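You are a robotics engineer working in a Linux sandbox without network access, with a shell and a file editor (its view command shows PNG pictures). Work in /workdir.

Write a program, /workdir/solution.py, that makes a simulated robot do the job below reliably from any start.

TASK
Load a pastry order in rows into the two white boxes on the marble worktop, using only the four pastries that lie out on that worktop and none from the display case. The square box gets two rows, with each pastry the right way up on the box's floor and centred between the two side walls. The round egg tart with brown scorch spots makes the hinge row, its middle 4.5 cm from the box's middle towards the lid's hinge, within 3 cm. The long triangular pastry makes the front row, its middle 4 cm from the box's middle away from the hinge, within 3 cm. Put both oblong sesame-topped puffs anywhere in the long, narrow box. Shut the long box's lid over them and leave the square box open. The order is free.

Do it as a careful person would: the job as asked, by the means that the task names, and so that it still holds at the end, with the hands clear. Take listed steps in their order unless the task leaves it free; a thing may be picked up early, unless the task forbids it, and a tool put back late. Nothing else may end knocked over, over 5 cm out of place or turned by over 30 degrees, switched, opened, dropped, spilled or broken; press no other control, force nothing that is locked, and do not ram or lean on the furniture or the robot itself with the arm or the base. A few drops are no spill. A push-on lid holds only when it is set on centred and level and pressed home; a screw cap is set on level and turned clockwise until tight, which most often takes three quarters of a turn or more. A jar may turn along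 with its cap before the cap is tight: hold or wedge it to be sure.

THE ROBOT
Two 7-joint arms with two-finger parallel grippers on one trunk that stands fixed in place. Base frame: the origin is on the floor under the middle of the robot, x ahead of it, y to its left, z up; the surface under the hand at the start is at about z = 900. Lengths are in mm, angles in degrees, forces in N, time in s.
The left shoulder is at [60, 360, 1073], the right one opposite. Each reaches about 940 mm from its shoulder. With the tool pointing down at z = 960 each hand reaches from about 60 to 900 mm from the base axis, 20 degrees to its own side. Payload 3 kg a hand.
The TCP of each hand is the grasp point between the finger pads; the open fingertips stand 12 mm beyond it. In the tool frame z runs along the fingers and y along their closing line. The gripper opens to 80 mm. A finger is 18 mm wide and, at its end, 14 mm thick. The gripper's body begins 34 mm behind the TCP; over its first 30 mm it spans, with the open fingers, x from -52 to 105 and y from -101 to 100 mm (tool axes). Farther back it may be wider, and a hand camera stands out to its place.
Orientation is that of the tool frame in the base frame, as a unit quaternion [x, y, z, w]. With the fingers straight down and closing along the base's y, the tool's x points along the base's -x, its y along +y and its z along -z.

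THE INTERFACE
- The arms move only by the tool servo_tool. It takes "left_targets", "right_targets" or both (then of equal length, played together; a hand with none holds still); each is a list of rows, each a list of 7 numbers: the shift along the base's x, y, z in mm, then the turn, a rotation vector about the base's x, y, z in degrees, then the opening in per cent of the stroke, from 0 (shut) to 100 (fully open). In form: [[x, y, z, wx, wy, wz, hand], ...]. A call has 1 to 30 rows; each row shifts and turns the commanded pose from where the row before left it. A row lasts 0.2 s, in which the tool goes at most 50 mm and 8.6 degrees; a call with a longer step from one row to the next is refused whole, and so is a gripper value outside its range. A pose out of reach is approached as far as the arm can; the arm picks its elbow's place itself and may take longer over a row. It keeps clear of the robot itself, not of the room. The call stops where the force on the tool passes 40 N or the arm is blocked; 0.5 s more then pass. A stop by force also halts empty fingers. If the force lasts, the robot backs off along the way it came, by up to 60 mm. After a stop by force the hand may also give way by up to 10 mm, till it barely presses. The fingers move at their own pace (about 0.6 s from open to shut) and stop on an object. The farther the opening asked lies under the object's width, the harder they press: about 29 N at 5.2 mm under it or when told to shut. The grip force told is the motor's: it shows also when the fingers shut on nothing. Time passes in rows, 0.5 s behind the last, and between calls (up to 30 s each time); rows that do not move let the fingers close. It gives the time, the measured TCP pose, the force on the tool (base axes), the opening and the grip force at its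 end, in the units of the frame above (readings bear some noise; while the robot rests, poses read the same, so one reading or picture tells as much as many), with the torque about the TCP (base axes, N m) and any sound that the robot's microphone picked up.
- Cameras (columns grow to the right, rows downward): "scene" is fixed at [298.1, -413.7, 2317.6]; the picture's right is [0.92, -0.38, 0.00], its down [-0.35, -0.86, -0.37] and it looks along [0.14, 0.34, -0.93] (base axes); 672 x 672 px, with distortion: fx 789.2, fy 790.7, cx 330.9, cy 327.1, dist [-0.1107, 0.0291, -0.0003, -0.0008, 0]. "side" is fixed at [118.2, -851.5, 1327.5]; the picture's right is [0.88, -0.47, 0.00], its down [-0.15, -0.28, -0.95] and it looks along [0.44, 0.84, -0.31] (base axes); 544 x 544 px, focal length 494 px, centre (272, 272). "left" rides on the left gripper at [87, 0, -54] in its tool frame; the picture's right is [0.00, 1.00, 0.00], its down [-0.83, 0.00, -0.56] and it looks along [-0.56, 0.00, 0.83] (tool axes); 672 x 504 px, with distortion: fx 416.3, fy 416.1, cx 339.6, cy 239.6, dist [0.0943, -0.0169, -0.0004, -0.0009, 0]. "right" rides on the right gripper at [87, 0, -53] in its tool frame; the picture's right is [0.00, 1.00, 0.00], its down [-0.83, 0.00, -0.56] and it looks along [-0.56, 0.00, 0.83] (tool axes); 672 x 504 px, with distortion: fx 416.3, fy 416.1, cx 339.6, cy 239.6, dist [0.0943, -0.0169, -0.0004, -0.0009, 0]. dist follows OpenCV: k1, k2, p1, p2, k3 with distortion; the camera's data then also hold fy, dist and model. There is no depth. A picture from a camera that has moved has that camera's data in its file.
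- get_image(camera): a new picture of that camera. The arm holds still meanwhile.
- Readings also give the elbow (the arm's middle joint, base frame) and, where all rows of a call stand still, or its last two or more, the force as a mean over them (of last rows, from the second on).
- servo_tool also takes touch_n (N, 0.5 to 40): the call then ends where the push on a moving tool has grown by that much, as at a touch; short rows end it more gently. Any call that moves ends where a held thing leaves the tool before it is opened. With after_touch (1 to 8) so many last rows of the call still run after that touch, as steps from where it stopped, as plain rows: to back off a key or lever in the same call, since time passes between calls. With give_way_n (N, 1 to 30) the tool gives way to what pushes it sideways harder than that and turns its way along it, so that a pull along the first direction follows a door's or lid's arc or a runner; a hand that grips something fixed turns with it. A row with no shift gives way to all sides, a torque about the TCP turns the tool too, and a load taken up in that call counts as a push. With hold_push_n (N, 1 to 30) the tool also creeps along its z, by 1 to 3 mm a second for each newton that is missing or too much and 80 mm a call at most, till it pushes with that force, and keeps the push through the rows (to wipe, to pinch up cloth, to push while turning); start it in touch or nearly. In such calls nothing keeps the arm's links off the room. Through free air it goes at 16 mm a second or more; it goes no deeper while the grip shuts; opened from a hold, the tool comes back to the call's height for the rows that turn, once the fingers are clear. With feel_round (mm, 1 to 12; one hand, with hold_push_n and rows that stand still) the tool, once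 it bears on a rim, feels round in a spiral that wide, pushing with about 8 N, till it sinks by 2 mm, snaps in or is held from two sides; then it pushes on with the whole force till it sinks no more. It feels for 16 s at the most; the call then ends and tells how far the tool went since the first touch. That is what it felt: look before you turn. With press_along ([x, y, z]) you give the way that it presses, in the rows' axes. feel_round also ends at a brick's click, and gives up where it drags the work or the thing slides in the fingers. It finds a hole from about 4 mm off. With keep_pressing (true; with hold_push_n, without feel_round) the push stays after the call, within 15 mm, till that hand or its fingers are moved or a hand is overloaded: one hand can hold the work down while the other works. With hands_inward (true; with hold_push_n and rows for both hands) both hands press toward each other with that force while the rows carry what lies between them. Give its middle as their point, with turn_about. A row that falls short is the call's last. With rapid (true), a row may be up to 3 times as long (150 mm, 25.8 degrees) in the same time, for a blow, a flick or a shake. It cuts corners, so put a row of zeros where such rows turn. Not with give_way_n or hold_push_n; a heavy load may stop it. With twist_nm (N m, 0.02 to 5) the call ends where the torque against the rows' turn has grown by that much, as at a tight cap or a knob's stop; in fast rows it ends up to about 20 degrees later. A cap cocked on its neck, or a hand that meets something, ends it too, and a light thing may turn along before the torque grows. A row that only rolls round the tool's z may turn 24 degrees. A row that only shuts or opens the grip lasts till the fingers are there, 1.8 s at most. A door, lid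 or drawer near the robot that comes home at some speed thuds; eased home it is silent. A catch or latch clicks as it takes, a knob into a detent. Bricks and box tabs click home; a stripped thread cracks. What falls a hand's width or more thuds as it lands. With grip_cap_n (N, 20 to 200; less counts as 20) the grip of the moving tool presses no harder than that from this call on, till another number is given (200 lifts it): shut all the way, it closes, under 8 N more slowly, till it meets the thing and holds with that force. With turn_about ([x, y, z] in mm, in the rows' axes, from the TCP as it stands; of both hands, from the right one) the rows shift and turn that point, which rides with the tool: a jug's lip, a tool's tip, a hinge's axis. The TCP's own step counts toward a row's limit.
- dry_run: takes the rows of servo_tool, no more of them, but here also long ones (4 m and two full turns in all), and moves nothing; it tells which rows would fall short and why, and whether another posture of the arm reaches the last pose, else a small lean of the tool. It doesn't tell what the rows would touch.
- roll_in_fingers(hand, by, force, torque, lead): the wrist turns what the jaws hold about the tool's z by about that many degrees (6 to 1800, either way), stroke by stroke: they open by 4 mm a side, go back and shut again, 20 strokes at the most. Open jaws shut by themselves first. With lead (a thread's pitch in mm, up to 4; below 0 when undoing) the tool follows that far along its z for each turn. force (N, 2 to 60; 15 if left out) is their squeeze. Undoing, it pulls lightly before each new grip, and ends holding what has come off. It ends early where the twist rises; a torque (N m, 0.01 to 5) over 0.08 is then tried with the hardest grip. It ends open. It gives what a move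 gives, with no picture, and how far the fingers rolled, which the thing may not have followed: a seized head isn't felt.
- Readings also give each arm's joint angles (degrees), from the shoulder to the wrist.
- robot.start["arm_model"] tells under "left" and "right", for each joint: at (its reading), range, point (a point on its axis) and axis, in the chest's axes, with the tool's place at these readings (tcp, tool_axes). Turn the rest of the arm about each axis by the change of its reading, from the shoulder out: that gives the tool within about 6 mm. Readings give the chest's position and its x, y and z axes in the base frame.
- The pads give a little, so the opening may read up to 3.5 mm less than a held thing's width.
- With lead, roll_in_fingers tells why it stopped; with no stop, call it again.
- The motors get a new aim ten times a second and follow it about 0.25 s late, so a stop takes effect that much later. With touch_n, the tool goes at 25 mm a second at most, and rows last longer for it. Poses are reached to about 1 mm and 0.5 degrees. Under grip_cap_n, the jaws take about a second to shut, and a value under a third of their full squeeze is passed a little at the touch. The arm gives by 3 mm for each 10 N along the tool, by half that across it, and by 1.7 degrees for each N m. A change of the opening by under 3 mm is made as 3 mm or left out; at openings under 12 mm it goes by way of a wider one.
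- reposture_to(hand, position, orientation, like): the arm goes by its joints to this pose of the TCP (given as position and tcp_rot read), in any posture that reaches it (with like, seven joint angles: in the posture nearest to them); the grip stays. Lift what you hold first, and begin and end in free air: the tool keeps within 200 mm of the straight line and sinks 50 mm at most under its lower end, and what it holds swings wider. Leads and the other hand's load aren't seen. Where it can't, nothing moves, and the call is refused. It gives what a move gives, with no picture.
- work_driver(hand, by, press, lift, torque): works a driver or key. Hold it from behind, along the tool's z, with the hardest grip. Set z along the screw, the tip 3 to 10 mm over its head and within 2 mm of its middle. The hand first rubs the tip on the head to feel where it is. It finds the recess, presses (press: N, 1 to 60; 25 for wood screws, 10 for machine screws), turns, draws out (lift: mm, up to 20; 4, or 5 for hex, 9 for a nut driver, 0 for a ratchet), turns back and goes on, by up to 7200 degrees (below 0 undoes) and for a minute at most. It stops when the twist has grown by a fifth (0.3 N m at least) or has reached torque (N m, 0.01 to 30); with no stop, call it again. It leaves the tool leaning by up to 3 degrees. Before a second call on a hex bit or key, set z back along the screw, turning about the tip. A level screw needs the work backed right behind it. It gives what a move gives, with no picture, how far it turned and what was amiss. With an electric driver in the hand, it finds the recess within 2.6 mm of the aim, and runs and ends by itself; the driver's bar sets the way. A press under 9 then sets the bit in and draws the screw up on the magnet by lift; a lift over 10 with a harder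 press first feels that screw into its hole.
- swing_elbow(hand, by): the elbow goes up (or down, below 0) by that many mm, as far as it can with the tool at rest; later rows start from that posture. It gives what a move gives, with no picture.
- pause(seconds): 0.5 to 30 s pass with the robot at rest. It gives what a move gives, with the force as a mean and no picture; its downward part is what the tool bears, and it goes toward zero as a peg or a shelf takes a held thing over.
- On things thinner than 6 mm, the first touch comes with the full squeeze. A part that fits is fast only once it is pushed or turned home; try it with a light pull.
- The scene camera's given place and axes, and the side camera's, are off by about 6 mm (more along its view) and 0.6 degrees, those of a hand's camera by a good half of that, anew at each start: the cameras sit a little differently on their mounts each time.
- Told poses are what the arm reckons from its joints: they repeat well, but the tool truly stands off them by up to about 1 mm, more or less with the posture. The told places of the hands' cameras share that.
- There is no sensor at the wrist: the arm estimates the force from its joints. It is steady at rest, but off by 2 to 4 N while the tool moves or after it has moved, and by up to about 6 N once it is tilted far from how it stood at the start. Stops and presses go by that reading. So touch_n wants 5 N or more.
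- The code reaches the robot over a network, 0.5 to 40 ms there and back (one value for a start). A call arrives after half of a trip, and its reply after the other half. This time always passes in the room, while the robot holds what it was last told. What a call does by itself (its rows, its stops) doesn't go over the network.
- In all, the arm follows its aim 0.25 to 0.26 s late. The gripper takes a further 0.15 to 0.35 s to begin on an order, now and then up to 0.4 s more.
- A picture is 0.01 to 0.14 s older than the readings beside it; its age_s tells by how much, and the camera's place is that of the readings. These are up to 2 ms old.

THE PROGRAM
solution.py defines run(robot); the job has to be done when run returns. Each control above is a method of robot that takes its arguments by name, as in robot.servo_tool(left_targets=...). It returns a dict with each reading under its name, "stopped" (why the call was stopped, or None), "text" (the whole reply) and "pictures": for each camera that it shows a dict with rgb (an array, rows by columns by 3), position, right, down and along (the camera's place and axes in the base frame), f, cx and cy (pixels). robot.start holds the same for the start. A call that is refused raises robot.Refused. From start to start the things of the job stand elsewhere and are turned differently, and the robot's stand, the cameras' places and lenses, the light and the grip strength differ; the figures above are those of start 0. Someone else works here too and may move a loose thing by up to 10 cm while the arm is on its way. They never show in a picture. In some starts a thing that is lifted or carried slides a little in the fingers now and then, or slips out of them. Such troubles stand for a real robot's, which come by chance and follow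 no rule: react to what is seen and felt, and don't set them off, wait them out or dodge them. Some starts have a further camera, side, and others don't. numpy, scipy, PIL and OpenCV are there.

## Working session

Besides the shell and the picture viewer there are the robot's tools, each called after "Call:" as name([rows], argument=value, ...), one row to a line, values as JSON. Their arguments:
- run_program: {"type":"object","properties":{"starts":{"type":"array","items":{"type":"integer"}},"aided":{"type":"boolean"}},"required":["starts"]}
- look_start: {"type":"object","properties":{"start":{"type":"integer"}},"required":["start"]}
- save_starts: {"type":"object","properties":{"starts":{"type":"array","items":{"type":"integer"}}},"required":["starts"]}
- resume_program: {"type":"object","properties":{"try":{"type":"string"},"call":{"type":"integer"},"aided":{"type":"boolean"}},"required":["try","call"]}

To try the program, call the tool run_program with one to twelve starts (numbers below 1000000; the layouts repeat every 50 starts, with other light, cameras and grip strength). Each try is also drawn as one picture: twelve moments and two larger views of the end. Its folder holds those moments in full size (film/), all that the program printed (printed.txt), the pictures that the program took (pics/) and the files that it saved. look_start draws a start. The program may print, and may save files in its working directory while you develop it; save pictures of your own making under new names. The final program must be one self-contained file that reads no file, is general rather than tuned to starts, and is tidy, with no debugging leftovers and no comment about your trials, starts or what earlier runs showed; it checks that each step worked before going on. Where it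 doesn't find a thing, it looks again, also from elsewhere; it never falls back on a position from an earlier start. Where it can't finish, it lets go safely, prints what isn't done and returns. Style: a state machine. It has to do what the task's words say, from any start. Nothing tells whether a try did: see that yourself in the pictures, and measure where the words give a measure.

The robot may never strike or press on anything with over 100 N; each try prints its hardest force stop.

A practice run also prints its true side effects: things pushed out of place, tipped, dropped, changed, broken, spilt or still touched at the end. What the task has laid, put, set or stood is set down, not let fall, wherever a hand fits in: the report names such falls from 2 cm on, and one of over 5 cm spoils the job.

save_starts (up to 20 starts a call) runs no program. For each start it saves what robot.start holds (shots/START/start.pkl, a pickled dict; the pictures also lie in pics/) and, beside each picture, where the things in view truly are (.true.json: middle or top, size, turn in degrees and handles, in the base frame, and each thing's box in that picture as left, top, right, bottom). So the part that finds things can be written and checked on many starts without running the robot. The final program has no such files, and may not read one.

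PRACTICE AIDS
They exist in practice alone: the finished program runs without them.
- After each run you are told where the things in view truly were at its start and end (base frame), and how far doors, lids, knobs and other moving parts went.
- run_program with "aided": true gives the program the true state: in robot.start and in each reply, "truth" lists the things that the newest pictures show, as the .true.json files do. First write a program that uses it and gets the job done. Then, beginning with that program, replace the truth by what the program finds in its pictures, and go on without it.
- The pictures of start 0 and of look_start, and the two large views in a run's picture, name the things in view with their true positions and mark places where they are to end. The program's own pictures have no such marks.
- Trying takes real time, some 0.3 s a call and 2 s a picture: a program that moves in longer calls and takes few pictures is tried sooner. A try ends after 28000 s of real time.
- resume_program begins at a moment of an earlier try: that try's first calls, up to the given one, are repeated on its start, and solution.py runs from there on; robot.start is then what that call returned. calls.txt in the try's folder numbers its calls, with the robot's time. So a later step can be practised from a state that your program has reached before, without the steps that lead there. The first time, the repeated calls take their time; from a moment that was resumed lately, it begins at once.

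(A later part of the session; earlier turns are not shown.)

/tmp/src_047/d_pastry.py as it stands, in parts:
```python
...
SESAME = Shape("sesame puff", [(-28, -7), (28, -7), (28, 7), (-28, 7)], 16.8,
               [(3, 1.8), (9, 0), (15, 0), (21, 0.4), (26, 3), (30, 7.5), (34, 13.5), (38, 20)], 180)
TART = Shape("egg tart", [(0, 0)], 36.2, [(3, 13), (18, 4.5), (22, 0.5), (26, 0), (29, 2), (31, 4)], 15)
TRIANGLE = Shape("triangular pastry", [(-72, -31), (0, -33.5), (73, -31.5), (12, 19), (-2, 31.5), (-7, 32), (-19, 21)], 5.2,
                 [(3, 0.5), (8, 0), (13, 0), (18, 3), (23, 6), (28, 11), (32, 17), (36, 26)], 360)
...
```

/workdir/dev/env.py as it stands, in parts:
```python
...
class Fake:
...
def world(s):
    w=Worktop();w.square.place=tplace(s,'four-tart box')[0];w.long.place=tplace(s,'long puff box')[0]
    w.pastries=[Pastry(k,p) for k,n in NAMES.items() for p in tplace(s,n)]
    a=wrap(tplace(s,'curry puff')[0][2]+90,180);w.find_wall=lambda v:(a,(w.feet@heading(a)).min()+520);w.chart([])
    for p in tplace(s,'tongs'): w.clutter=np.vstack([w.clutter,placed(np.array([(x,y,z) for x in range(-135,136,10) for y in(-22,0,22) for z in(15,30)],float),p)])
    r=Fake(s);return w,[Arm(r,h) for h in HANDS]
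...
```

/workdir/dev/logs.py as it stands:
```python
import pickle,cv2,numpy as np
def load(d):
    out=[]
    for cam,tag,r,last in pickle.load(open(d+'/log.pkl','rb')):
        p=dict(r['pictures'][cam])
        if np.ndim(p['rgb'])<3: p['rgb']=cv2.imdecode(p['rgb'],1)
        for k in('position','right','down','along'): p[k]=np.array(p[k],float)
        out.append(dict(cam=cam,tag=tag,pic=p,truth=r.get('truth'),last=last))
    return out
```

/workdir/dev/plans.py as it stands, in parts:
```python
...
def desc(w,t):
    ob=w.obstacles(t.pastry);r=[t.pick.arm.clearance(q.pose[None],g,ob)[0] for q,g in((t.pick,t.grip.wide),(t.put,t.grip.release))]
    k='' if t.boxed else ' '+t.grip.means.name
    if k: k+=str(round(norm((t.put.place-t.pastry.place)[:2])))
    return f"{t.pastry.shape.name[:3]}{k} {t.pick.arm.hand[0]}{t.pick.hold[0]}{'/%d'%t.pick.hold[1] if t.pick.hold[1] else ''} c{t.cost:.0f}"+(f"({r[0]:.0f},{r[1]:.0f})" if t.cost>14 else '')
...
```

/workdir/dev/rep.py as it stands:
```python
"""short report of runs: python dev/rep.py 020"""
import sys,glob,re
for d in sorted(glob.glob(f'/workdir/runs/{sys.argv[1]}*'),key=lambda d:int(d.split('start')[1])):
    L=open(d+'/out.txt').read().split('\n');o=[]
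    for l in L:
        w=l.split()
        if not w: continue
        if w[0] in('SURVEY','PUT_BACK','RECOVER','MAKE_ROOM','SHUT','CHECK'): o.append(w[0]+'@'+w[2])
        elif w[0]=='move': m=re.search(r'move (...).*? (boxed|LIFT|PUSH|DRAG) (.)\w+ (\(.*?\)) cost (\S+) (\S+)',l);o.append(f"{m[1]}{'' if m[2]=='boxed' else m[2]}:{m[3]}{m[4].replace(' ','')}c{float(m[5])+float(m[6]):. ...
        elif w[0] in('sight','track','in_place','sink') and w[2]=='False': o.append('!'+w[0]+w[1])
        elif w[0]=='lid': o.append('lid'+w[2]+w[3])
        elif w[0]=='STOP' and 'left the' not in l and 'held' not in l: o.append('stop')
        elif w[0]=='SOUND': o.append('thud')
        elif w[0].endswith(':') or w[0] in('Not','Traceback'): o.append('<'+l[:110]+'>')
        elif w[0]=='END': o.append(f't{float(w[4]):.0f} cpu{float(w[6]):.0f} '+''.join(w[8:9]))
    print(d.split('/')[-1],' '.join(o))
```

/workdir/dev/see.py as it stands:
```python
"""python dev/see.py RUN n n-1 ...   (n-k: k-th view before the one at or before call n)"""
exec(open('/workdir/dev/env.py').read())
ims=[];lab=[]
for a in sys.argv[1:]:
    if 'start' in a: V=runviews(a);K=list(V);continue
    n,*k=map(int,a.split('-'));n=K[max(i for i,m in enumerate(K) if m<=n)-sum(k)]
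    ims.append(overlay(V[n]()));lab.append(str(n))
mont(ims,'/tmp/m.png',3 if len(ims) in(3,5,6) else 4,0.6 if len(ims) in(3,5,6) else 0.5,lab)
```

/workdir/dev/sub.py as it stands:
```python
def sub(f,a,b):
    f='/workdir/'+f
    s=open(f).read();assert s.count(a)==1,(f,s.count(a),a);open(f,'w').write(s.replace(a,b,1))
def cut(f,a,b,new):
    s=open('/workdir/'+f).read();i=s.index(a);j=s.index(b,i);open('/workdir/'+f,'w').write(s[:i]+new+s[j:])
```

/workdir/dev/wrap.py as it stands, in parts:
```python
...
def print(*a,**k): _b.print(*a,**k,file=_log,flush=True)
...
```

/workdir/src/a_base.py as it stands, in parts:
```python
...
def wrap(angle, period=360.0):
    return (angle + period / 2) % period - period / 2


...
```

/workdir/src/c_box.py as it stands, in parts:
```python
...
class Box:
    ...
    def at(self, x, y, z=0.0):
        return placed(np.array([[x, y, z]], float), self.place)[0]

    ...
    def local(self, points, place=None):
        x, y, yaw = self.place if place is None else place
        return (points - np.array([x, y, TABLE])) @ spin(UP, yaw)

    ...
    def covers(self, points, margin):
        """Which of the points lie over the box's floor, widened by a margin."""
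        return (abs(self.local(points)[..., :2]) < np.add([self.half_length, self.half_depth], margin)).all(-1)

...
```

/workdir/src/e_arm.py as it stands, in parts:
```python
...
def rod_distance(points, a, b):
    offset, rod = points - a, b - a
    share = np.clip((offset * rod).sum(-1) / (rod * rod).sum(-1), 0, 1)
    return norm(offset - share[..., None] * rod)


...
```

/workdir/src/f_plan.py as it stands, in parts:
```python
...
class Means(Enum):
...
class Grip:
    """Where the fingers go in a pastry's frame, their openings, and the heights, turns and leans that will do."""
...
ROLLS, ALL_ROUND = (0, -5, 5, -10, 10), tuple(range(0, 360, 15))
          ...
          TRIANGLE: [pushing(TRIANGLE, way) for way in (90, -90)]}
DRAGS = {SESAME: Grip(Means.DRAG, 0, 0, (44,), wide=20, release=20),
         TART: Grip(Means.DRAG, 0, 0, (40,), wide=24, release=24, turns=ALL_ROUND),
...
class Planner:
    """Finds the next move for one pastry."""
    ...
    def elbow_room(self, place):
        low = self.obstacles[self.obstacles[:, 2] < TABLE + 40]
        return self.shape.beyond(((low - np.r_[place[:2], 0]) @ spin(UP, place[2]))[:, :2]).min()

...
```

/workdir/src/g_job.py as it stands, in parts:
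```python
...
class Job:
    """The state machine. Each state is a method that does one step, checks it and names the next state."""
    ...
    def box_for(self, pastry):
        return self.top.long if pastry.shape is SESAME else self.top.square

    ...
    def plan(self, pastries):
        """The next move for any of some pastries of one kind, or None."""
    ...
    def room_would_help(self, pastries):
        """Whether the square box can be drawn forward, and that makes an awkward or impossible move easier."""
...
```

```bash
cd /workdir && cat dev/env.py dev/plans.py; ls dev
```

```text
import sys,glob,time;sys.path.insert(0,'/workdir/dev')
for f in sorted(glob.glob('/workdir/src/*.py')): exec(compile(open(f).read(),f,'exec'))
from logs import load;from layouts import start,truth;from mont import mont
np.set_printoptions(precision=2,suppress=True,linewidth=170)
cv2.setNumThreads(1)
def mkview(l,mount):
    h=l['cam'];la=l['last']
    v=View(l['pic'],np.array(la[h+'_position']),Rotation.from_quat(la[h+'_tcp_rot']).as_matrix(),la[h+'_finger_gap'],mount);v.tag=l['tag'];v.hand=h;v.truth=l['truth'];return v
def views(d,cal=True):
    M={h:np.zeros(3) for h in HANDS}
    V=[mkview(l,M[l['cam']]) for l in load(d) if l['cam'] in HANDS]
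    for h in HANDS:
        W=[v for v in V if v.hand==h and v.gap>78][:3]
        if W and cal: M[h][:]=calibrate(W)[0]
    return V
def tplace(s,name): return [np.array(t['centre'][:2]+[t['yaw']]) for t in truth(s) if t['name']==name]
DIRS={int(d.split('start')[1]):d for d in sorted(glob.glob('/workdir/data/01[23]*'))}
def show(v,gamma=0.8): return np.ascontiguousarray((255*(v.rgb[:,:,::-1]/255)**gamma).astype(np.uint8))
NAMES={SESAME:'sesame pork puff',TART:'portuguese egg tart',TRIANGLE:'curry puff'}
class Fake:
    def __init__(s,n): s.start=start(n)
def world(s):
    w=Worktop();w.square.place=tplace(s,'four-tart box')[0];w.long.place=tplace(s,'long puff box')[0]
    w.pastries=[Pastry(k,p) for k,n in NAMES.items() for p in tplace(s,n)]
    a=wrap(tplace(s,'curry puff')[0][2]+90,180);w.find_wall=lambda v:(a,(w.feet@heading(a)).min()+520);w.chart([])
    for p in tplace(s,'tongs'): w.clutter=np.vstack([w.clutter,placed(np.array([(x,y,z) for x in range(-135,136,10) for y in(-22,0,22) for z in(15,30)],float),p)])
    r=Fake(s);return w,[Arm(r,h) for h in HANDS]
import pickle
def runviews(d):
    """views of a run with the dev wrapper, by call number"""
    d=d if '/' in d else '/workdir/runs/'+d
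    L=pickle.load(open(d+'/views.pkl','rb'));F=sorted((f for f in glob.glob(d+'/pics/*.png') if '/000_' not in f),key=lambda f:int(f.split('/')[-1].split('_')[0]))
    out={}
    if len(F)!=len(L): print('pics',len(F),'views',len(L))
    for l,f in zip(L,F):
        out[l['n']]=Lazy(l,f)
    return out
class Lazy:
    def __init__(s,l,f): s.l=l;s.f=f;s.tag=l['tag'];s.truth=l['truth'];s.tcp=l['tcp'];s.n=l['n']
    def __call__(s):
        l=s.l;v=View(dict(l['pic'],rgb=np.ascontiguousarray(cv2.imread(s.f)[:,:,::-1])),l['tcp'],l['axes'],l['gap'],l['mount'] if l['mount'].ndim>1 else np.array([l['mount'],0*UP]));v.truth=l['truth'];v.tag=l['tag'];v.hand=l['hand'];v.n=l['n'];return v
def overlay(v):
    im=show(v);cv2.drawContours(im,outlines(v.baked),-1,(0,255,0),1);cv2.drawContours(im,cv2.findContours(v.free,cv2.RETR_LIST,1)[0],-1,(255,0,0),1);return im
exec(open('dev/env.py').read())
def desc(w,t):
    ob=w.obstacles(t.pastry);r=[t.pick.arm.clearance(q.pose[None],g,ob)[0] for q,g in((t.pick,t.grip.wide),(t.put,t.grip.release))]
    k='' if t.boxed else ' '+t.grip.means.name
    if k: k+=str(round(norm((t.put.place-t.pastry.place)[:2])))
    return f"{t.pastry.shape.name[:3]}{k} {t.pick.arm.hand[0]}{t.pick.hold[0]}{'/%d'%t.pick.hold[1] if t.pick.hold[1] else ''} c{t.cost:.0f}"+(f"({r[0]:.0f},{r[1]:.0f})" if t.cost>14 else '')
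def simulate(s,w):
    o=[];t0=time.time();job=Job(Fake(s));job.top=w
    for a in job.arms: a.aim=a.lookout(45)
    def go(arm,goal,gap,tag,load=None,without=None,park=True):
        for a in job.arms:
            if park and a is not arm and norm(a.aim-a.lookout(45))>20: go(a,a.lookout(45),a.gap,'park',park=False)
        arm.gap=gap;t=time.time()
        try:
            R=w.route(arm,arm.aim,goal,w.obstacles(without),load)
            if load and (R[:,2].max()>1030 or len(R)>4 or not all(w.supports(p,-20) for p in R[1:-1])): o.append(f'[{tag} n{len(R)} z{R[:,2].max():.0f} sup{all(w.supports(p,-20) for p in R[1:-1]):d}]')
        except Trouble: o.append(f'NOWAY {tag}')
        if time.time()-t>8: o.append(f'slow {tag} {time.time()-t:.0f}')
        arm.aim=goal
    def look(points,d):
        arm,pose=w.viewpoint(job.arms,points,d,[],TABLE);go(arm,pose,arm.gap,'look')
    try:
      for _ in range(14):
        st=job.choose();job.visits[st]+=1
        if st is State.SHUT:
            arm,P=plan_shutting(w,job.arms);go(arm,P[0],80,'shut');w.long.lid=0;arm.aim=shifted(P[-1],50*UP)
        elif st is State.MAKE_ROOM:
            o.append('ROOM');arm,P=plan_drawing(w,job.arms);go(arm,P[0],80,'room');w.move_box(w.square,w.square.forward(DRAW));arm.aim=shifted(P[-1],50*UP)
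        elif st is State.APPROACH:
            m=job.move;arm=m.pick.arm;n=m.pastry.shape.name[:3]
            if m.cost>14 or not m.boxed and not job.inside(m.pastry): o.append(desc(w,m))
            go(arm,way_out(m.pick.pose)[2],80,'to '+n)
            if m.grip.means is Means.LIFT:
                L=Load.__new__(Load);L.shape=m.pastry.shape;A=tool_axes(m.pick.pose);L.origin=(m.pastry.foot-m.pick.pose[:3])@A;L.axes=A.T@spin(UP,m.pastry.place[2])
                go(arm,way_out(m.put.pose,m.boxed)[2],m.grip.holding,'carry '+n,L,m.pastry)
            m.pastry.place=m.put.place;arm.aim=way_out(m.put.pose,job.inside(m.pastry))[2];arm.gap=m.grip.release;look(m.pastry.skin,(200,260))
        else: break
    except Trouble as e: o.append(f'TROUBLE {e}')
    return ' | '.join(o)+f" {[p.shape.name for p in w.pastries if not job.packed(p)] or ''} {round(time.time()-t0)}"
if __name__=='__main__':
  for s in map(int,sys.argv[1:]): print(s,simulate(s,world(s)[0]),flush=True)
cam.py
env.py
g1.py
g2.py
g3.py
g4.py
g5.py
g6.py
kin.py
layouts.py
lg
lint.py
list.py
logs.py
m1.png
m2.png
mk
mkroutes.py
mktracks.py
mont.py
ortho.py
pad.py
plans.py
quiet.py
rep.py
rq.py
see.py
sub.py
t_align.py
t_chart.py
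t_confirm.py
t_crash.py
t_crash2.py
t_lid.py
t_route.py
t_search.py
t_sight.py
t_track.py
t_track2.py
t_up.py
tilts.py
topview.py
tune.py
tune2.py
wrap.py
x1.py
x10.py
x2.py
x3.py
x4.py
x5.py
x6.py
x7.py
x8.py
x9.py
xf.py
xg.py
xlib.py
xr.py
xs
```

```bash
cd /workdir
cat > dev/t_fallen.py <<'P'
"""planner on pastries that lie close to a box: python dev/t_fallen.py KIND N SEED [override]"""
exec(open('dev/plans.py').read().split("if __name__")[0])
kind={'ses':SESAME,'egg':TART,'tri':TRIANGLE}[sys.argv[1]];rng=np.random.default_rng(int(sys.argv[3]))
if len(sys.argv)>4: exec(sys.argv[4])
bad=0
for it in range(int(sys.argv[2])):
    s=int(rng.integers(40));w,arms=world(s);job=Job(Fake(s));job.top=w
    p=[q for q in w.pastries if q.shape is kind][0]
    if kind is not SESAME:
        w.long.lid=0
        for q,x in zip([q for q in w.pastries if q.shape is SESAME],(-37,37)): q.place=np.r_[w.long.at(x,0)[:2],w.long.place[2]+90]
    if kind is TART:
        q=[q for q in w.pastries if q.shape is TRIANGLE][0];q.place=np.r_[w.square.at(0,-38)[:2],w.square.place[2]+180*rng.integers(2)]
    pl=Planner(w,job.arms,p);box=job.box_for(p);home=p.place.copy()
    while True:
        place=np.r_[box.place[:2]+rng.uniform(-200,200,2),rng.uniform(0,360)]
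        if any(b.covers(np.r_[place[:2],0],0) for b in w.boxes): continue
        if rod_distance(place[:2],home[:2],box.place[:2])>130: continue
        if 0<pl.elbow_room(place)<45: break
    p.place=place;t=time.time();m=job.plan([p]);job.move=m
    room=m is None and job.room_would_help([p])
    bad+=m is None and not room
    if m is None or m.cost>25: print(it,s,box.local(p.foot)[:2].round(),round(wrap(place[2]-box.place[2])),f'gap {pl.elbow_room(place):.0f}','sq',w.square.local(p.foot)[:2].round(),desc(w,m) if m else 'NONE '+'room'*room,f'{time.time()-t:.0f}s',flush=True)
print(sys.argv[1],'bad',bad)
P
export OMP_NUM_THREADS=1 OPENBLAS_NUM_THREADS=1
(timeout 560 python dev/t_fallen.py ses 50 1 > /tmp/f1.txt 2>&1 &) ; timeout 270 python dev/t_fallen.py tri 30 1 ; timeout 270 python dev/t_fallen.py egg 30 1; cat /tmp/f1.txt
```

```text
0 18 [114. 155.] -52 gap 9 sq [114. 155.] NONE  24s
0 18 [-13. 137.] 63 gap 11 sq [-13. 137.] NONE  30s
1 19 [ 78. 128.] -174 gap 2 sq [ 78. 128.] NONE  31s
0 18 [151.  10.] -118 gap 20 sq [ -91. -224.] ses LIFT25 l52 c27(5,6) 20s
3 16 [-65.  94.] 17 gap 4 sq [ 301. -107.] NONE  57s
4 36 [-72. -84.] 179 gap 10 sq [-206. -137.] ses DRAG45 r0 c54(3,26) 11s
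6 36 [-5. 91.] 154 gap 5 sq [-327.    6.] NONE  35sTraceback (most recent call last):
  File "/workdir/dev/t_fallen.py", line 23, in <module>
    if m is None or m.cost>25: print(it,s,box.local(p.foot)[:2].round(),round(wrap(place[2]-box.place[2])),f'gap {pl.elbow_room(place):.0f}','sq',w.square.local(p.foot)[:2].round(),desc(w,m) if m else 'NONE '+'room'*room,f'{time.time()-t:.0f}s',flush=True)
                                                                                                                                                                                                                 ~~~~~~^~~~~
TypeError: can't multiply sequence by non-int of type 'numpy.bool'
Traceback (most recent call last):
  File "/workdir/dev/t_fallen.py", line 23, in <module>
    if m is None or m.cost>25: print(it,s,box.local(p.foot)[:2].round(),round(wrap(place[2]-box.place[2])),f'gap {pl.elbow_room(place):.0f}','sq',w.square.local(p.foot)[:2].round(),desc(w,m) if m else 'NONE '+'room'*room,f'{time.time()-t:.0f}s',flush=True)
                                                                                                                                                                                                                 ~~~~~~^~~~~
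TypeError: can't multiply sequence by non-int of type 'numpy.bool'
```

```bash
cd /workdir && sed -i "s/'room'\*room/'room'*int(room)/" dev/t_fallen.py
export OMP_NUM_THREADS=1 OPENBLAS_NUM_THREADS=1
(timeout 1500 python dev/t_fallen.py ses 60 1 > /tmp/f1.txt 2>&1 &) ; timeout 1500 python dev/t_fallen.py ses 60 1 'DRAGS[SESAME]=Grip(Means.DRAG, 0, 0, (44,), wide=20, release=20, turns=tuple(range(0,360,30)))' > /tmp/f2.txt 2>&1; cat /tmp/f1.txt; echo; cat /tmp/f2.txt
```

```text
Still running in the background as job /tmp/bash_jobs.1000/af62bf2d0d50 (pid 6969).
```

```bash
cat /tmp/f1.txt; echo; cat /tmp/f2.txt
```

```text
0 18 [151.  10.] -118 gap 20 sq [ -91. -224.] ses LIFT25 l52 c27(5,6) 28s
3 16 [-65.  94.] 17 gap 4 sq [ 301. -107.] NONE  81s
4 36 [-72. -84.] 179 gap 10 sq [-206. -137.] ses DRAG45 r0 c54(3,26) 16s
6 36 [-5. 91.] 154 gap 5 sq [-327.    6.] NONE  53s
10 5 [138. -14.] -132 gap 2 sq [-236.   52.] ses LIFT130 l52/-10 c41(4,7) 14s
12 36 [68. 84.] -170 gap 5 sq [-285.   67.] NONE  60s
15 2 [187.  -6.] 65 gap 6 sq [ 54. 120.] NONE  7s
26 2 [174.  22.] 136 gap 9 sq [ 73. 144.] NONE  7s
28 35 [  5. 131.] -146 gap 43 sq [-261.  222.] ses LIFT45 l52 c26(6,6) 33s
31 5 [ 33. 154.] 12 gap 42 sq [-364. -100.] ses LIFT70 l42 c26(6,18) 23s
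32 23 [-60.  95.] -49 gap 4 sq [ 113. -111.] NONE  17s
41 13 [-69.  85.] 154 gap 1 sq [-75. 214.] NONE  15s
46 27 [-93.  95.] -61 gap 1 sq [213.  31.] ses DRAG25 l52 c38(4,2) 23s
50 19 [-56. 107.] 27 gap 21 sq [ 114. -232.] NONE  26s

4 36 [-72. -84.] 179 gap 10 sq [-206. -137.] ses DRAG45 r0 c45(10,27) 18s
10 5 [138. -14.] -132 gap 2 sq [-236.   52.] ses LIFT130 l52/-10 c41(4,7) 16s
12 36 [68. 84.] -170 gap 5 sq [-285.   67.] ses DRAG70 r-33 c31(5,26) 36s
15 2 [187.  -6.] 65 gap 6 sq [ 54. 120.] NONE  12s
26 2 [174.  22.] 136 gap 9 sq [ 73. 144.] NONE  7s
32 23 [-60.  95.] -49 gap 4 sq [ 113. -111.] ses DRAG100 l-25 c26(5,29) 18s
41 13 [-69.  85.] 154 gap 1 sq [-75. 214.] NONE  16s
46 27 [-93.  95.] -61 gap 1 sq [213.  31.] ses DRAG70 l-25 c25(9,26) 24s
50 19 [-56. 107.] 27 gap 21 sq [ 114. -232.] NONE  27s
58 36 [-18. -86.] 156 gap 2 sq [-178.  -90.] NONE  24s
ses bad 5
```

```bash
cd /workdir && python - <<'P'
import sys; sys.path.insert(0,'dev')
from sub import sub
sub('src/f_plan.py','''Grip(Means.DRAG, 0, 0, (44,), wide=20, release=20),''','''Grip(Means.DRAG, 0, 0, (44,), wide=20, release=20, turns=ALL_ROUND),''')
P
dev/mk 'QUICK=True'
```

```text
undefined {'col', 'tocsr', 'trouble'} unused set() long []
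built
```

Call:
resume_program(try="055_start2", call=436, aided=true)

```text
start 2: the program ran to its end; ended at 1551 s after 591 calls; force stops 7, the hardest at 40 N; side effects: none; picture: runs/056_start2/film.png
truly, at the start (base frame, mm): portuguese egg tart middle [644.0, 502.0, 915.0], turned 82.0 degrees; four-tart box top [664.0, 340.0, 901.0], turned -176.0 degrees; curry puff middle [479.0, 437.0, 918.0], turned -88.0 degrees; sesame pork puff middle [489.0, 169.0, 919.0], turned 143.0 degrees; long puff box top [707.0, 51.0, 901.0], turned 120.0 degrees; sesame pork puff middle [554.0, -131.0, 919.0], turned -52.0 degrees; long puff box lid middle [657.0, 22.0, 1008.0], turned to 98.0 degrees (shut 0.0, open 115.0); four-tart box lid middle [674.0, 209.0, 1038.0], turned to 115.0 degrees (shut 0.0, open 115.0); four-tart box middle [664.0, 340.0, 925.0], turned -176.0 degrees; long puff box middle [707.0, 51.0, 926.0], turned 120.0 degrees
truly, at the end (base frame, mm): portuguese egg tart middle [665.0, 328.0, 919.0], turned 54.0 degrees; four-tart box top [661.0, 374.0, 901.0], turned -175.0 degrees; curry puff middle [659.0, 413.0, 922.0], turned 5.0 degrees; sesame pork puff middle [514.0, 70.0, 923.0], turned 54.0 degrees; long puff box top [712.0, 54.0, 901.0], turned 117.0 degrees; sesame pork puff middle [726.0, 25.0, 923.0], turned -157.0 degrees; long puff box lid middle [660.0, 27.0, 1008.0], turned to 98.4 degrees (shut 0.0, open 115.0)
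truly, parts that move: long puff box lid turns from 0 (shut) to 115 (open) degrees: 98 at the start, 98 to 98.4 on the way, 98.4 at the end; four-tart box lid turns from 0 (shut) to 115 (open) degrees: 115 at the start, 115 to 115 on the way, 115 at the end
```

```bash
cd /workdir && python dev/rep.py 056; dev/lg 056_start2 0 140 | cut -c1-130| head -90
```

```text
056_start2 SURVEY@0 sesDRAG:l(-18,0)c6 sesDRAG:l(-18,0)c7 sesDRAG:l(-18,0)c6 sesDRAG:l(-18,0)c7 sesDRAG:l(0,0)c3 stop sesDRAG:l(0,0)c3 stop sesPUSH:l(-9,0)c2 ses:l(-13,0)c9 !track#305 PUT_BACK@305 ses:l(-18,0)c10 ses:l(-13,0)c12 ses:l(-18,0)c13 ses:l(-13,0)c14 ses:l(-25,0)c14 stop stop ses:l(-13,5)c15 ses:l(-18,0)c17 ses:l(-18,5)c26 ses:l(-9,0)c19 ses:l(-25,0)c18 stop stop stop ses:l(-13,0)c20 CHECK@561 <Not done: 1 sesame puff not in its place.> <Not done: the long box's lid is not shut.> t1551 cpu368 168
SURVEY call 0 t=590
 found [('ses', [609.0, 21.0, 109.0]), ('ses', [726.0, 25.0, -157.0]), ('egg', [665.0, 328.0, 54.0]), ('tri', [659.0, 413.0, 5.0])
CHOOSE call 22 t=614
 move sesame puff DRAG left (-18, 0) cost 3.5 3.0 [609. 21. 109.] -> [509.2 14. 109. ] cpu 23
APPROACH call 22 t=614
 ~30 l [597, 17, 1012, 19, -18, 0] n 7 top 1302 off 0.9 0.3 34s gap 79.9 sq 0.0
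 sight #33 ses True 0.78 [607.6 22.2 106.9] err [-1.4 1.2 -2.1] z 918 tilt 170 UPTURNED
 >34 l [608, 22, 974, 17, -18, 0] off 0.9 0.2 el 0 F [-0.1 -0.3 0.1] gap 19.7 sq 0.1
 sight #35 ses True 0.64 [606.8 22.1 105.6] err [-2.2 1.1 -3.4] z 918 tilt 170 UPTURNED
 >36 l [607, 22, 974, 16, -18, 0] off 1.1 0.2 el 0 F [ 0.2 -0.9 0.5] gap 19.7 sq 0.4
SLIDE call 36 t=654
 >37 l [607, 22, 955, 16, -18, 0] off 0.8 0.2 el 1 F [-1.1 0. 1. ] gap 19.7 sq 0.0
 >50 l [509, 14, 947, 19, -18, 0] off 1.0 0.3 el 1 F [ 0.9 -0.2 -0.7] gap 19.7 sq 0.1
 >51 l [509, 14, 947, 19, -18, 0] off 1.0 0.3 el 1 F [ 1.2 0. -1. ] gap 19.7 sq 0.1
RELEASE call 51 t=670
 >52 l [509, 14, 977, 19, -18, 0] off 0.9 0.3 el 1 F [-1. 0.7 -0.1] gap 19.7 sq 0.0
 >53 l [498, 10, 1015, 19, -18, 0] off 1.3 0.3 el 1 F [-0.6 0. 1.3] gap 19.7 sq 0.0
LOCATE call 53 t=672
 ~56 l [497, 6, 1033, 30, 5, 0] n 2 top 1033 off 0.5 0.3 4s gap 19.7 sq 0.0
 sight #59 ses True 0.77 [609.9 20.8 107.2] err [ 0.9 0.8 -1.8] z 918 tilt 170 UPTURNED
CHOOSE call 59 t=680
 move sesame puff DRAG left (-18, 0) cost 3.6 3.0 [609.9 20.8 107.2] -> [509.9 16.9 107.2] cpu 23
APPROACH call 59 t=680
 ~62 l [599, 14, 1012, 32, -18, 0] n 2 top 1022 off 0.7 0.3 26s gap 79.9 sq 0.1
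 sight #65 ses True 0.79 [608.8 20.9 105.3] err [-0.2 0.9 -3.7] z 918 tilt 170 UPTURNED
 >66 l [609, 21, 974, 30, -18, 0] off 0.9 0.4 el 0 F [-0.2 -1.5 -1.8] gap 19.7 sq 0.0
 sight #67 ses True 0.63 [607.8 20.7 104.7] err [-1.2 0.7 -4.3] z 918 tilt 170 UPTURNED
 >68 l [608, 21, 974, 30, -18, 0] off 1.2 0.4 el 1 F [ 0.5 -0.8 -1.7] gap 19.7 sq 0.0
SLIDE call 68 t=711
 >69 l [608, 21, 955, 30, -18, 0] off 1.2 0.4 el 1 F [-0.1 0.4 -0.2] gap 19.7 sq 0.0
 >79 l [510, 17, 949, 32, -18, 0] off 1.0 0.7 el 1 F [ 0.8 -0.8 -1. ] gap 19.7 sq 0.1
 >80 l [510, 17, 949, 32, -18, 0] off 1.0 0.7 el 1 F [ 0.7 -0.7 -1. ] gap 19.7 sq 0.1
RELEASE call 80 t=724
 >81 l [510, 17, 979, 32, -18, 0] off 1.0 0.7 el 1 F [-1. -0.1 -3.1] gap 19.7 sq 0.0
 >82 l [499, 10, 1017, 32, -18, 0] off 1.1 0.6 el 1 F [0.4 0.5 1.1] gap 19.7 sq 0.0
LOCATE call 82 t=726
 ~85 l [497, 9, 1033, 30, 5, 0] n 2 top 1033 off 0.4 0.2 3s gap 19.7 sq 0.1
 sight #88 ses True 0.78 [609.7 20.6 105.9] err [ 0.7 0.6 -2.1] z 918 tilt 170 UPTURNED
CHOOSE call 88 t=732
 move sesame puff DRAG left (-18, 0) cost 3.5 3.0 [609.7 20.6 105.9] -> [509.7 19. 105.9] cpu 22
APPROACH call 88 t=732
 ~91 l [598, 17, 1012, 16, -18, 0] n 2 top 1022 off 0.4 0.3 26s gap 79.6 sq 0.0
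 sight #94 ses True 0.75 [608.9 21.2 106.3] err [-0.1 1.2 -1.7] z 918 tilt 170 UPTURNED
 >95 l [609, 21, 974, 16, -18, 0] off 0.6 0.1 el 2 F [ 1.2 -1.2 0.2] gap 19.7 sq 0.1
 sight #96 ses True 0.62 [607.9 21.6 105.2] err [-1.1 1.6 -2.8] z 918 tilt 170 UPTURNED
 >97 l [608, 22, 974, 15, -18, 0] off 0.5 0.3 el 2 F [ 1. -0.8 -0.5] gap 19.7 sq 0.0
SLIDE call 97 t=763
 >98 l [608, 22, 955, 15, -18, 0] off 0.5 0.3 el 3 F [-0.6 0.4 -0.2] gap 19.7 sq 0.1
 >111 l [510, 19, 947, 16, -18, 0] off 1.3 0.6 el 1 F [ 0.7 -0.2 0.7] gap 19.7 sq 0.0
 >112 l [510, 19, 947, 16, -18, 0] off 1.4 0.6 el 1 F [ 0.4 -0.2 0.7] gap 19.7 sq 0.0
RELEASE call 112 t=778
 >113 l [510, 19, 977, 16, -18, 0] off 0.9 0.6 el 0 F [-0.7 0.1 -1.7] gap 19.7 sq 0.1
 >114 l [498, 16, 1015, 16, -18, 0] off 0.7 0.6 el 0 F [ 0.3 0.3 -0.8] gap 19.7 sq 0.0
LOCATE call 114 t=780
 ~117 l [497, 11, 1033, 30, 5, 0] n 2 top 1033 off 0.3 0.4 3s gap 19.7 sq 0.0
 sight #120 ses True 0.70 [611. 20.7 106.5] err [ 1. 0.7 -1.5] z 918 tilt 170 UPTURNED
CHOOSE call 120 t=786
 move sesame puff DRAG left (-18, 0) cost 3.7 3.0 [611. 20.7 106.5] -> [511. 18.1 106.5] cpu 23
APPROACH call 120 t=786
 ~123 l [600, 14, 1012, 32, -18, 0] n 2 top 1022 off 0.2 0.2 26s gap 79.9 sq 0.0
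 sight #126 ses True 0.77 [609.5 21. 104.4] err [-0.5 1. -3.6] z 918 tilt 170 UPTURNED
 >127 l [609, 21, 974, 29, -18, 0] off 0.4 0.3 el 1 F [0.2 1.7 0.4] gap 20.1 sq 0.1
 sight #128 ses True 0.61 [608.2 20.8 103.5] err [-1.8 0.8 -4.5] z 918 tilt 170 UPTURNED
 >129 l [608, 21, 974, 28, -18, 0] off 0.3 0.4 el 1 F [0. 2.3 0.4] gap 20.1 sq 0.0
SLIDE call 129 t=818
 >130 l [608, 21, 955, 28, -18, 0] off 0.5 0.3 el 2 F [0. 1.1 0.7] gap 20.1 sq 0.0
```

```bash
cd /workdir && dev/lg 056_start2 170 420 | grep -v '^ [~>]' | cut -c1-130| head -90; python dev/see.py 056_start2 303 305 | tail -1
```

```text
RELEASE call 182 t=895
LOCATE call 184 t=897
 sight #189 ses True 0.95 [572.9 25.6 99.8] err [-0.1 1.6 -4.2] z 918 tilt 170 UPTURNED
CHOOSE call 189 t=902
 move sesame puff DRAG left (0, 0) cost 0.3 3.0 [572.9 25.6 99.8] -> [503.2 32. 99.8] cpu 25
APPROACH call 189 t=902
 sight #194 ses True 0.92 [572.3 25.4 101.8] err [-0.7 1.4 -2.2] z 918 tilt 170 UPTURNED
 sight #196 ses True 0.81 [572.1 25.5 101. ] err [-0.9 1.5 -3. ] z 918 tilt 170 UPTURNED
SLIDE call 197 t=935
 STOP stopped (left hand): the force on the tool passed its limit at 40 N (the readings are from
RELEASE call 217 t=953
LOCATE call 219 t=955
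 sight #224 ses True 0.95 [560.4 24.6 99.2] err [ 0.4 1.6 -3.8] z 918 tilt 170 UPTURNED
CHOOSE call 224 t=960
 move sesame puff PUSH left (-9, 0) cost 2.1 0.0 [560.4 24.6 99.2] -> [519.4 6.1 99.2] cpu 22
APPROACH call 224 t=960
 sight #230 ses True 0.91 [559.4 24.9 102.3] err [-0.6 1.9 -0.7] z 918 tilt 170 UPTURNED
 sight #232 ses True 0.93 [559.9 25.5 101.2] err [-0.1 2.5 -1.8] z 918 tilt 170 UPTURNED
SLIDE call 233 t=990
RELEASE call 236 t=995
LOCATE call 238 t=997
 sight #244 ses True 0.92 [516.7 11.4 98.9] err [-0.3 1.4 -1.1] z 918 tilt 170 UPTURNED
CHOOSE call 244 t=1004
 move sesame puff boxed left (-13, 0) cost 0.2 8.7 [516.7 11.4 98.9] -> [695.2 87. 207. ] cpu 3
APPROACH call 244 t=1004
 sight #254 ses True 1.01 [516.1 11.7 99. ] err [-0.9 1.7 -1. ] z 918 tilt 170 UPTURNED
 sight #256 ses True 1.32 [516.3 11.7 100.3] err [-0.7 1.7 0.3] z 918 tilt 170 UPTURNED
GRIP call 257 t=1021
 STOP stopped in row 1 (left hand): the held thing left the tool; the commanded pose is now the
 STOP stopped in row 1 (left hand): the held thing left the tool; the commanded pose is now the
 sink #276 True 920.1 42.8 1.6 peak 2.4
 pinch 1.70 gap 42.8
CARRY call 281 t=1044
 track #283 True 0.95 z 934 tilt 0 err [-0.8 2.7 2.3] z 934 tilt 171
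 track #285 True 0.90 z 987 tilt 1 err [-0.8 2.5 2.1] z 988 tilt 171
 track #288 True 0.86 z 1004 tilt 1 err [0.2 3.7 1.5] z 1004 tilt 171
 track #292 True 0.86 z 1098 tilt 0 err [0.7 3. 1.9] z 1099 tilt 171
 track #295 True 0.84 z 1098 tilt 0 err [1.2 3.1 2.3] z 1098 tilt 171
 track #299 True 0.85 z 1098 tilt 0 err [2.4 2.9 1.9] z 1099 tilt 171
 track #302 True 0.86 z 1084 tilt 1 err [2.8 2.3 2.3] z 1083 tilt 171
 track #305 False 0.06 z 1004 tilt 1 err [4.5 4.1 2.3] z 998 tilt 145
PUT_BACK call 305 t=1066
RELEASE call 322 t=1096
LOCATE call 326 t=1100
 sight #332 ses True 0.88 [516.6 76.4 53.1] err [0.6 3.4 0.1] z 918 tilt 170 UPTURNED
CHOOSE call 332 t=1106
 move sesame puff boxed left (-18, 0) cost 0.5 9.5 [516.6 76.4 53.1] -> [695.2 87. 207. ] cpu 3
APPROACH call 332 t=1106
 sight #341 ses True 0.93 [516.9 75.8 53. ] err [0.9 2.8 0. ] z 918 tilt 170 UPTURNED
 sight #343 ses True 1.16 [523. 82.3 49.6] err [ 7. 9.3 -3.4] z 918 tilt 170 UPTURNED
CHOOSE call 344 t=1125
 move sesame puff boxed left (-13, 0) cost 0.9 10.7 [523. 82.3 49.6] -> [695.2 87. 207. ] cpu 3
APPROACH call 344 t=1125
 sight #353 ses True 1.04 [516.4 75.6 52.9] err [ 0.4 2.6 -0.1] z 918 tilt 170 UPTURNED
 sight #355 ses True 1.01 [516.5 75.7 53.3] err [0.5 2.7 0.3] z 918 tilt 170 UPTURNED
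 sight #357 ses True 1.33 [516.8 75.3 54.6] err [0.8 2.3 1.6] z 918 tilt 170 UPTURNED
GRIP call 358 t=1144
 STOP stopped in row 1 (left hand): the held thing left the tool; the commanded pose is now the
 sink #377 True 919.3 40.8 0.1 peak 5.6
 pinch 0.08 gap 40.8
RELEASE call 381 t=1166
LOCATE call 386 t=1171
 sight #392 ses True 0.18 [514.9 74.9 41.1] err [ 2.9 6.9 -11.9] z 923 tilt 91 UPTURNED
CHOOSE call 392 t=1177
 move sesame puff boxed left (-18, 0) cost 1.4 11.5 [514.9 74.9 41.1] -> [695.2 87. 207. ] cpu 4
APPROACH call 392 t=1177
 sight #401 ses False 0.19 [514.9 74.9 41.1] err [ 2.9 6.9 -11.9] z 923 tilt 91 UPTURNED
LOCATE call 402 t=1195
 sight #408 ses False 0.05 [514.9 74.9 41.1] err [ 2.9 6.9 -11.9] z 923 tilt 91 UPTURNED
 sight #412 ses True 0.72 [514.9 66.7 53.3] err [ 2.9 -1.3 0.3] z 923 tilt 91
CHOOSE call 412 t=1206
 move sesame puff boxed left (-13, 0) cost 1.3 12.7 [514.9 66.7 53.3] -> [695.2 87. 207. ] cpu 3
APPROACH call 412 t=1206
 sight #420 ses True 0.72 [496.2 53.3 51.2] err [-15.8 -14.7 -1.8] z 923 tilt 91
```

```bash
cd /workdir && for r in 029 030 031 032 033 034 040 041 044 045 046 047 048 049 050 051 055; do python dev/rep.py $r 2>/dev/null; done > /tmp/all.txt; wc -l /tmp/all.txt; grep PUT_BACK /tmp/all.txt | sed -E 's/\([-0-9,]*\)c[0-9]+//g' | cut -c1-260; dev/lg 056_start2 299 322 | cut -c1-130
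```

```text
94 /tmp/all.txt
029_start2 SURVEY@0 ses:l <CARRY: no free way for the left hand> RECOVER@144 PUT_BACK@144 ses:l <CARRY: no free way for the left hand> RECOVER@191 PUT_BACK@191 ses:l <CARRY: no free way for the left hand> RECOVER@237 PUT_BACK@237 ses:l <CARRY: no free way for 
029_start9 SURVEY@0 ses:r ses:r SHUT@236 thud lid1[0.1] triDRAG:l tri:l triPUSH:l egg:l !track#456 PUT_BACK@456 egg:l !track#521 PUT_BACK@521 egg:l !track#592 PUT_BACK@592 egg:l CHECK@683 t871 cpu118 
029_start35 SURVEY@0 ses:r <CARRY: no free way for the right hand> RECOVER@126 PUT_BACK@126 ses:r <CARRY: no free way for the right hand> RECOVER@171 PUT_BACK@171 ses:r ses:r <CARRY: no free way for the right hand> RECOVER@222 PUT_BACK@222 ses:r <CARRY: no fre
031_start2 SURVEY@0 ses:l tri:l triPUSH:l egg:l MAKE_ROOM@311 ses:l !track#387 PUT_BACK@387 stop ses:l SHUT@501 stop lidNone[113.8] SHUT@554 stop lidNone[114.3] SHUT@595 stop lidNone[115.0] CHECK@636 <Not done: the long box's lid is not shut.> t841 cpu104 688
032_start2 SURVEY@0 ses:l tri:l triPUSH:l egg:l MAKE_ROOM@316 ses:l !track#377 PUT_BACK@377 ses:l !track#424 PUT_BACK@424 ses:l ses:l ses:l ses:l ses:l ses:l CHECK@493 <Not done: 1 sesame puff not in its place.> <Not done: the long box's lid is not shut.> t639
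033_start2 SURVEY@0 ses:l !track#124 PUT_BACK@124 ses:l SHUT@214 lid0[-0.0] CHECK@261 t913 cpu47 479
034_start6 SURVEY@0 ses:r !track#148 PUT_BACK@148 ses:r ses:r !track#289 PUT_BACK@289 ses:r !track#362 PUT_BACK@362 ses:r !track#425 PUT_BACK@425 ses:r !track#482 PUT_BACK@482 ses:r !track#551 PUT_BACK@551 ses:r !track#616 PUT_BACK@616 ses:r !track#679 PUT_BAC
034_start7 SURVEY@0 ses:r ses:r SHUT@224 thud lid1[-0.0] tri:l !in_place#323 PUT_BACK@324 tri:l triPUSH:r egg:l CHECK@548 t692 cpu70 515
034_start11 SURVEY@0 ses:r ses:r !track#198 PUT_BACK@198 ses:r SHUT@284 thud lid1[-0.0] tri:l triPUSH:l egg:l CHECK@471 t612 cpu68 506
034_start12 SURVEY@0 ses:r ses:r SHUT@241 thud lid1[-0.0] tri:l !track#332 PUT_BACK@332 tri:l tri:l tri:l tri:l tri:l tri:l tri:l egg:l PUT_BACK@458 egg:l CHECK@542 <Not done: 1 triangular pastry not in its place.> t692 cpu84 520
040_start26 SURVEY@0 ses:l ses:l ses:r SHUT@258 thud lid1[-0.0] tri:r !track#345 PUT_BACK@345 tri:r PUT_BACK@396 tri:r !track#444 PUT_BACK@444 tri:r !track#493 PUT_BACK@493 tri:r !track#541 PUT_BACK@541 tri:r !track#590 PUT_BACK@590 tri:l triPUSH:l egg:l CHECK
046_start4 SURVEY@0 ses:l ses:l !track#147 PUT_BACK@147 ses:l sesLIFT:r ses:l SHUT@355 thud lid1[-0.0] triDRAG:l stop triDRAG:l tri:l triPUSH:l egg:l CHECK@636 t832 cpu115 498
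049_start2 SURVEY@0 ses:l thud PUT_BACK@150 SURVEY@169 SURVEY@267 <MEASURE: the long box is not in sight> RECOVER@346 SURVEY@350 <MEASURE: the long box is not in sight> RECOVER@422 SURVEY@427 ses:l !in_place#570 PUT_BACK@571 stop ses:l !in_place#662 !in_place#
049_start12 SURVEY@0 ses:r PUT_BACK@140 ses:r ses:r SHUT@288 lid1[-0.0] tri:l triPUSH:l egg:l CHECK@481 t623 cpu76 282
050_start59 SURVEY@0 ses:r ses:r PUT_BACK@199 sesLIFT:l ses:r SHUT@355 thud lid0[-0.0] triDRAG:l tri:l triPUSH:l egg:l CHECK@588 t770 cpu118 286
051_start54 SURVEY@0 ses:l sesLIFT:r ses:l SHUT@286 thud lid1[-0.0] triDRAG:l tri:l !in_place#430 PUT_BACK@431 tri:l !sink#485 tri:l triPUSH:l egg:l CHECK@638 t820 cpu104 273
055_start2 SURVEY@0 ses:l tri:l triPUSH:l egg:l MAKE_ROOM@325 ses:l thud PUT_BACK@398 CHECK@409 <Not done: 1 sesame puff not in its place.> <Not done: the long box's lid is not shut.> t590 cpu121 291
 track #299 True 0.85 z 1098 tilt 0 err [2.4 2.9 1.9] z 1099 tilt 171
 ~301 l [695, 87, 1085, -153, -13, 0] n 1 top 1085 off 0.4 0.3 2s gap 42.8 sq 1.0
 track #302 True 0.86 z 1084 tilt 1 err [2.8 2.3 2.3] z 1083 tilt 171
 ~304 l [735, 76, 1005, -153, -13, 0] n 1 top 1005 off 0.7 0.3 3s gap 42.8 sq 1.6
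 track #305 False 0.06 z 1004 tilt 1 err [4.5 4.1 2.3] z 998 tilt 145
PUT_BACK call 305 t=1066
 ~308 l [695, 87, 1085, -153, -13, 0] n 2 top 1085 off 0.3 0.0 4s gap 42.8 sq 1.4
 ~310 l [679, 75, 1100, -153, -13, 0] n 1 top 1100 off 0.1 0.0 2s gap 42.8 sq 1.4
 ~315 l [598, 34, 1100, -125, -13, 0] n 4 top 1100 off 0.3 0.2 5s gap 42.8 sq 1.8
 ~317 l [598, 34, 1140, -125, -13, 0] n 1 top 1140 off 0.2 0.0 2s gap 42.8 sq 1.6
 ~319 l [520, 79, 1140, -125, -13, 0] n 1 top 1140 off 0.2 0.0 2s gap 42.8 sq 1.9
 >322 l [520, 79, 923, -125, -13, 0] off 2.8 0.1 el 1 F [1.2 0. 0.2] gap 42.8 sq 1.2
RELEASE call 322 t=1096
```

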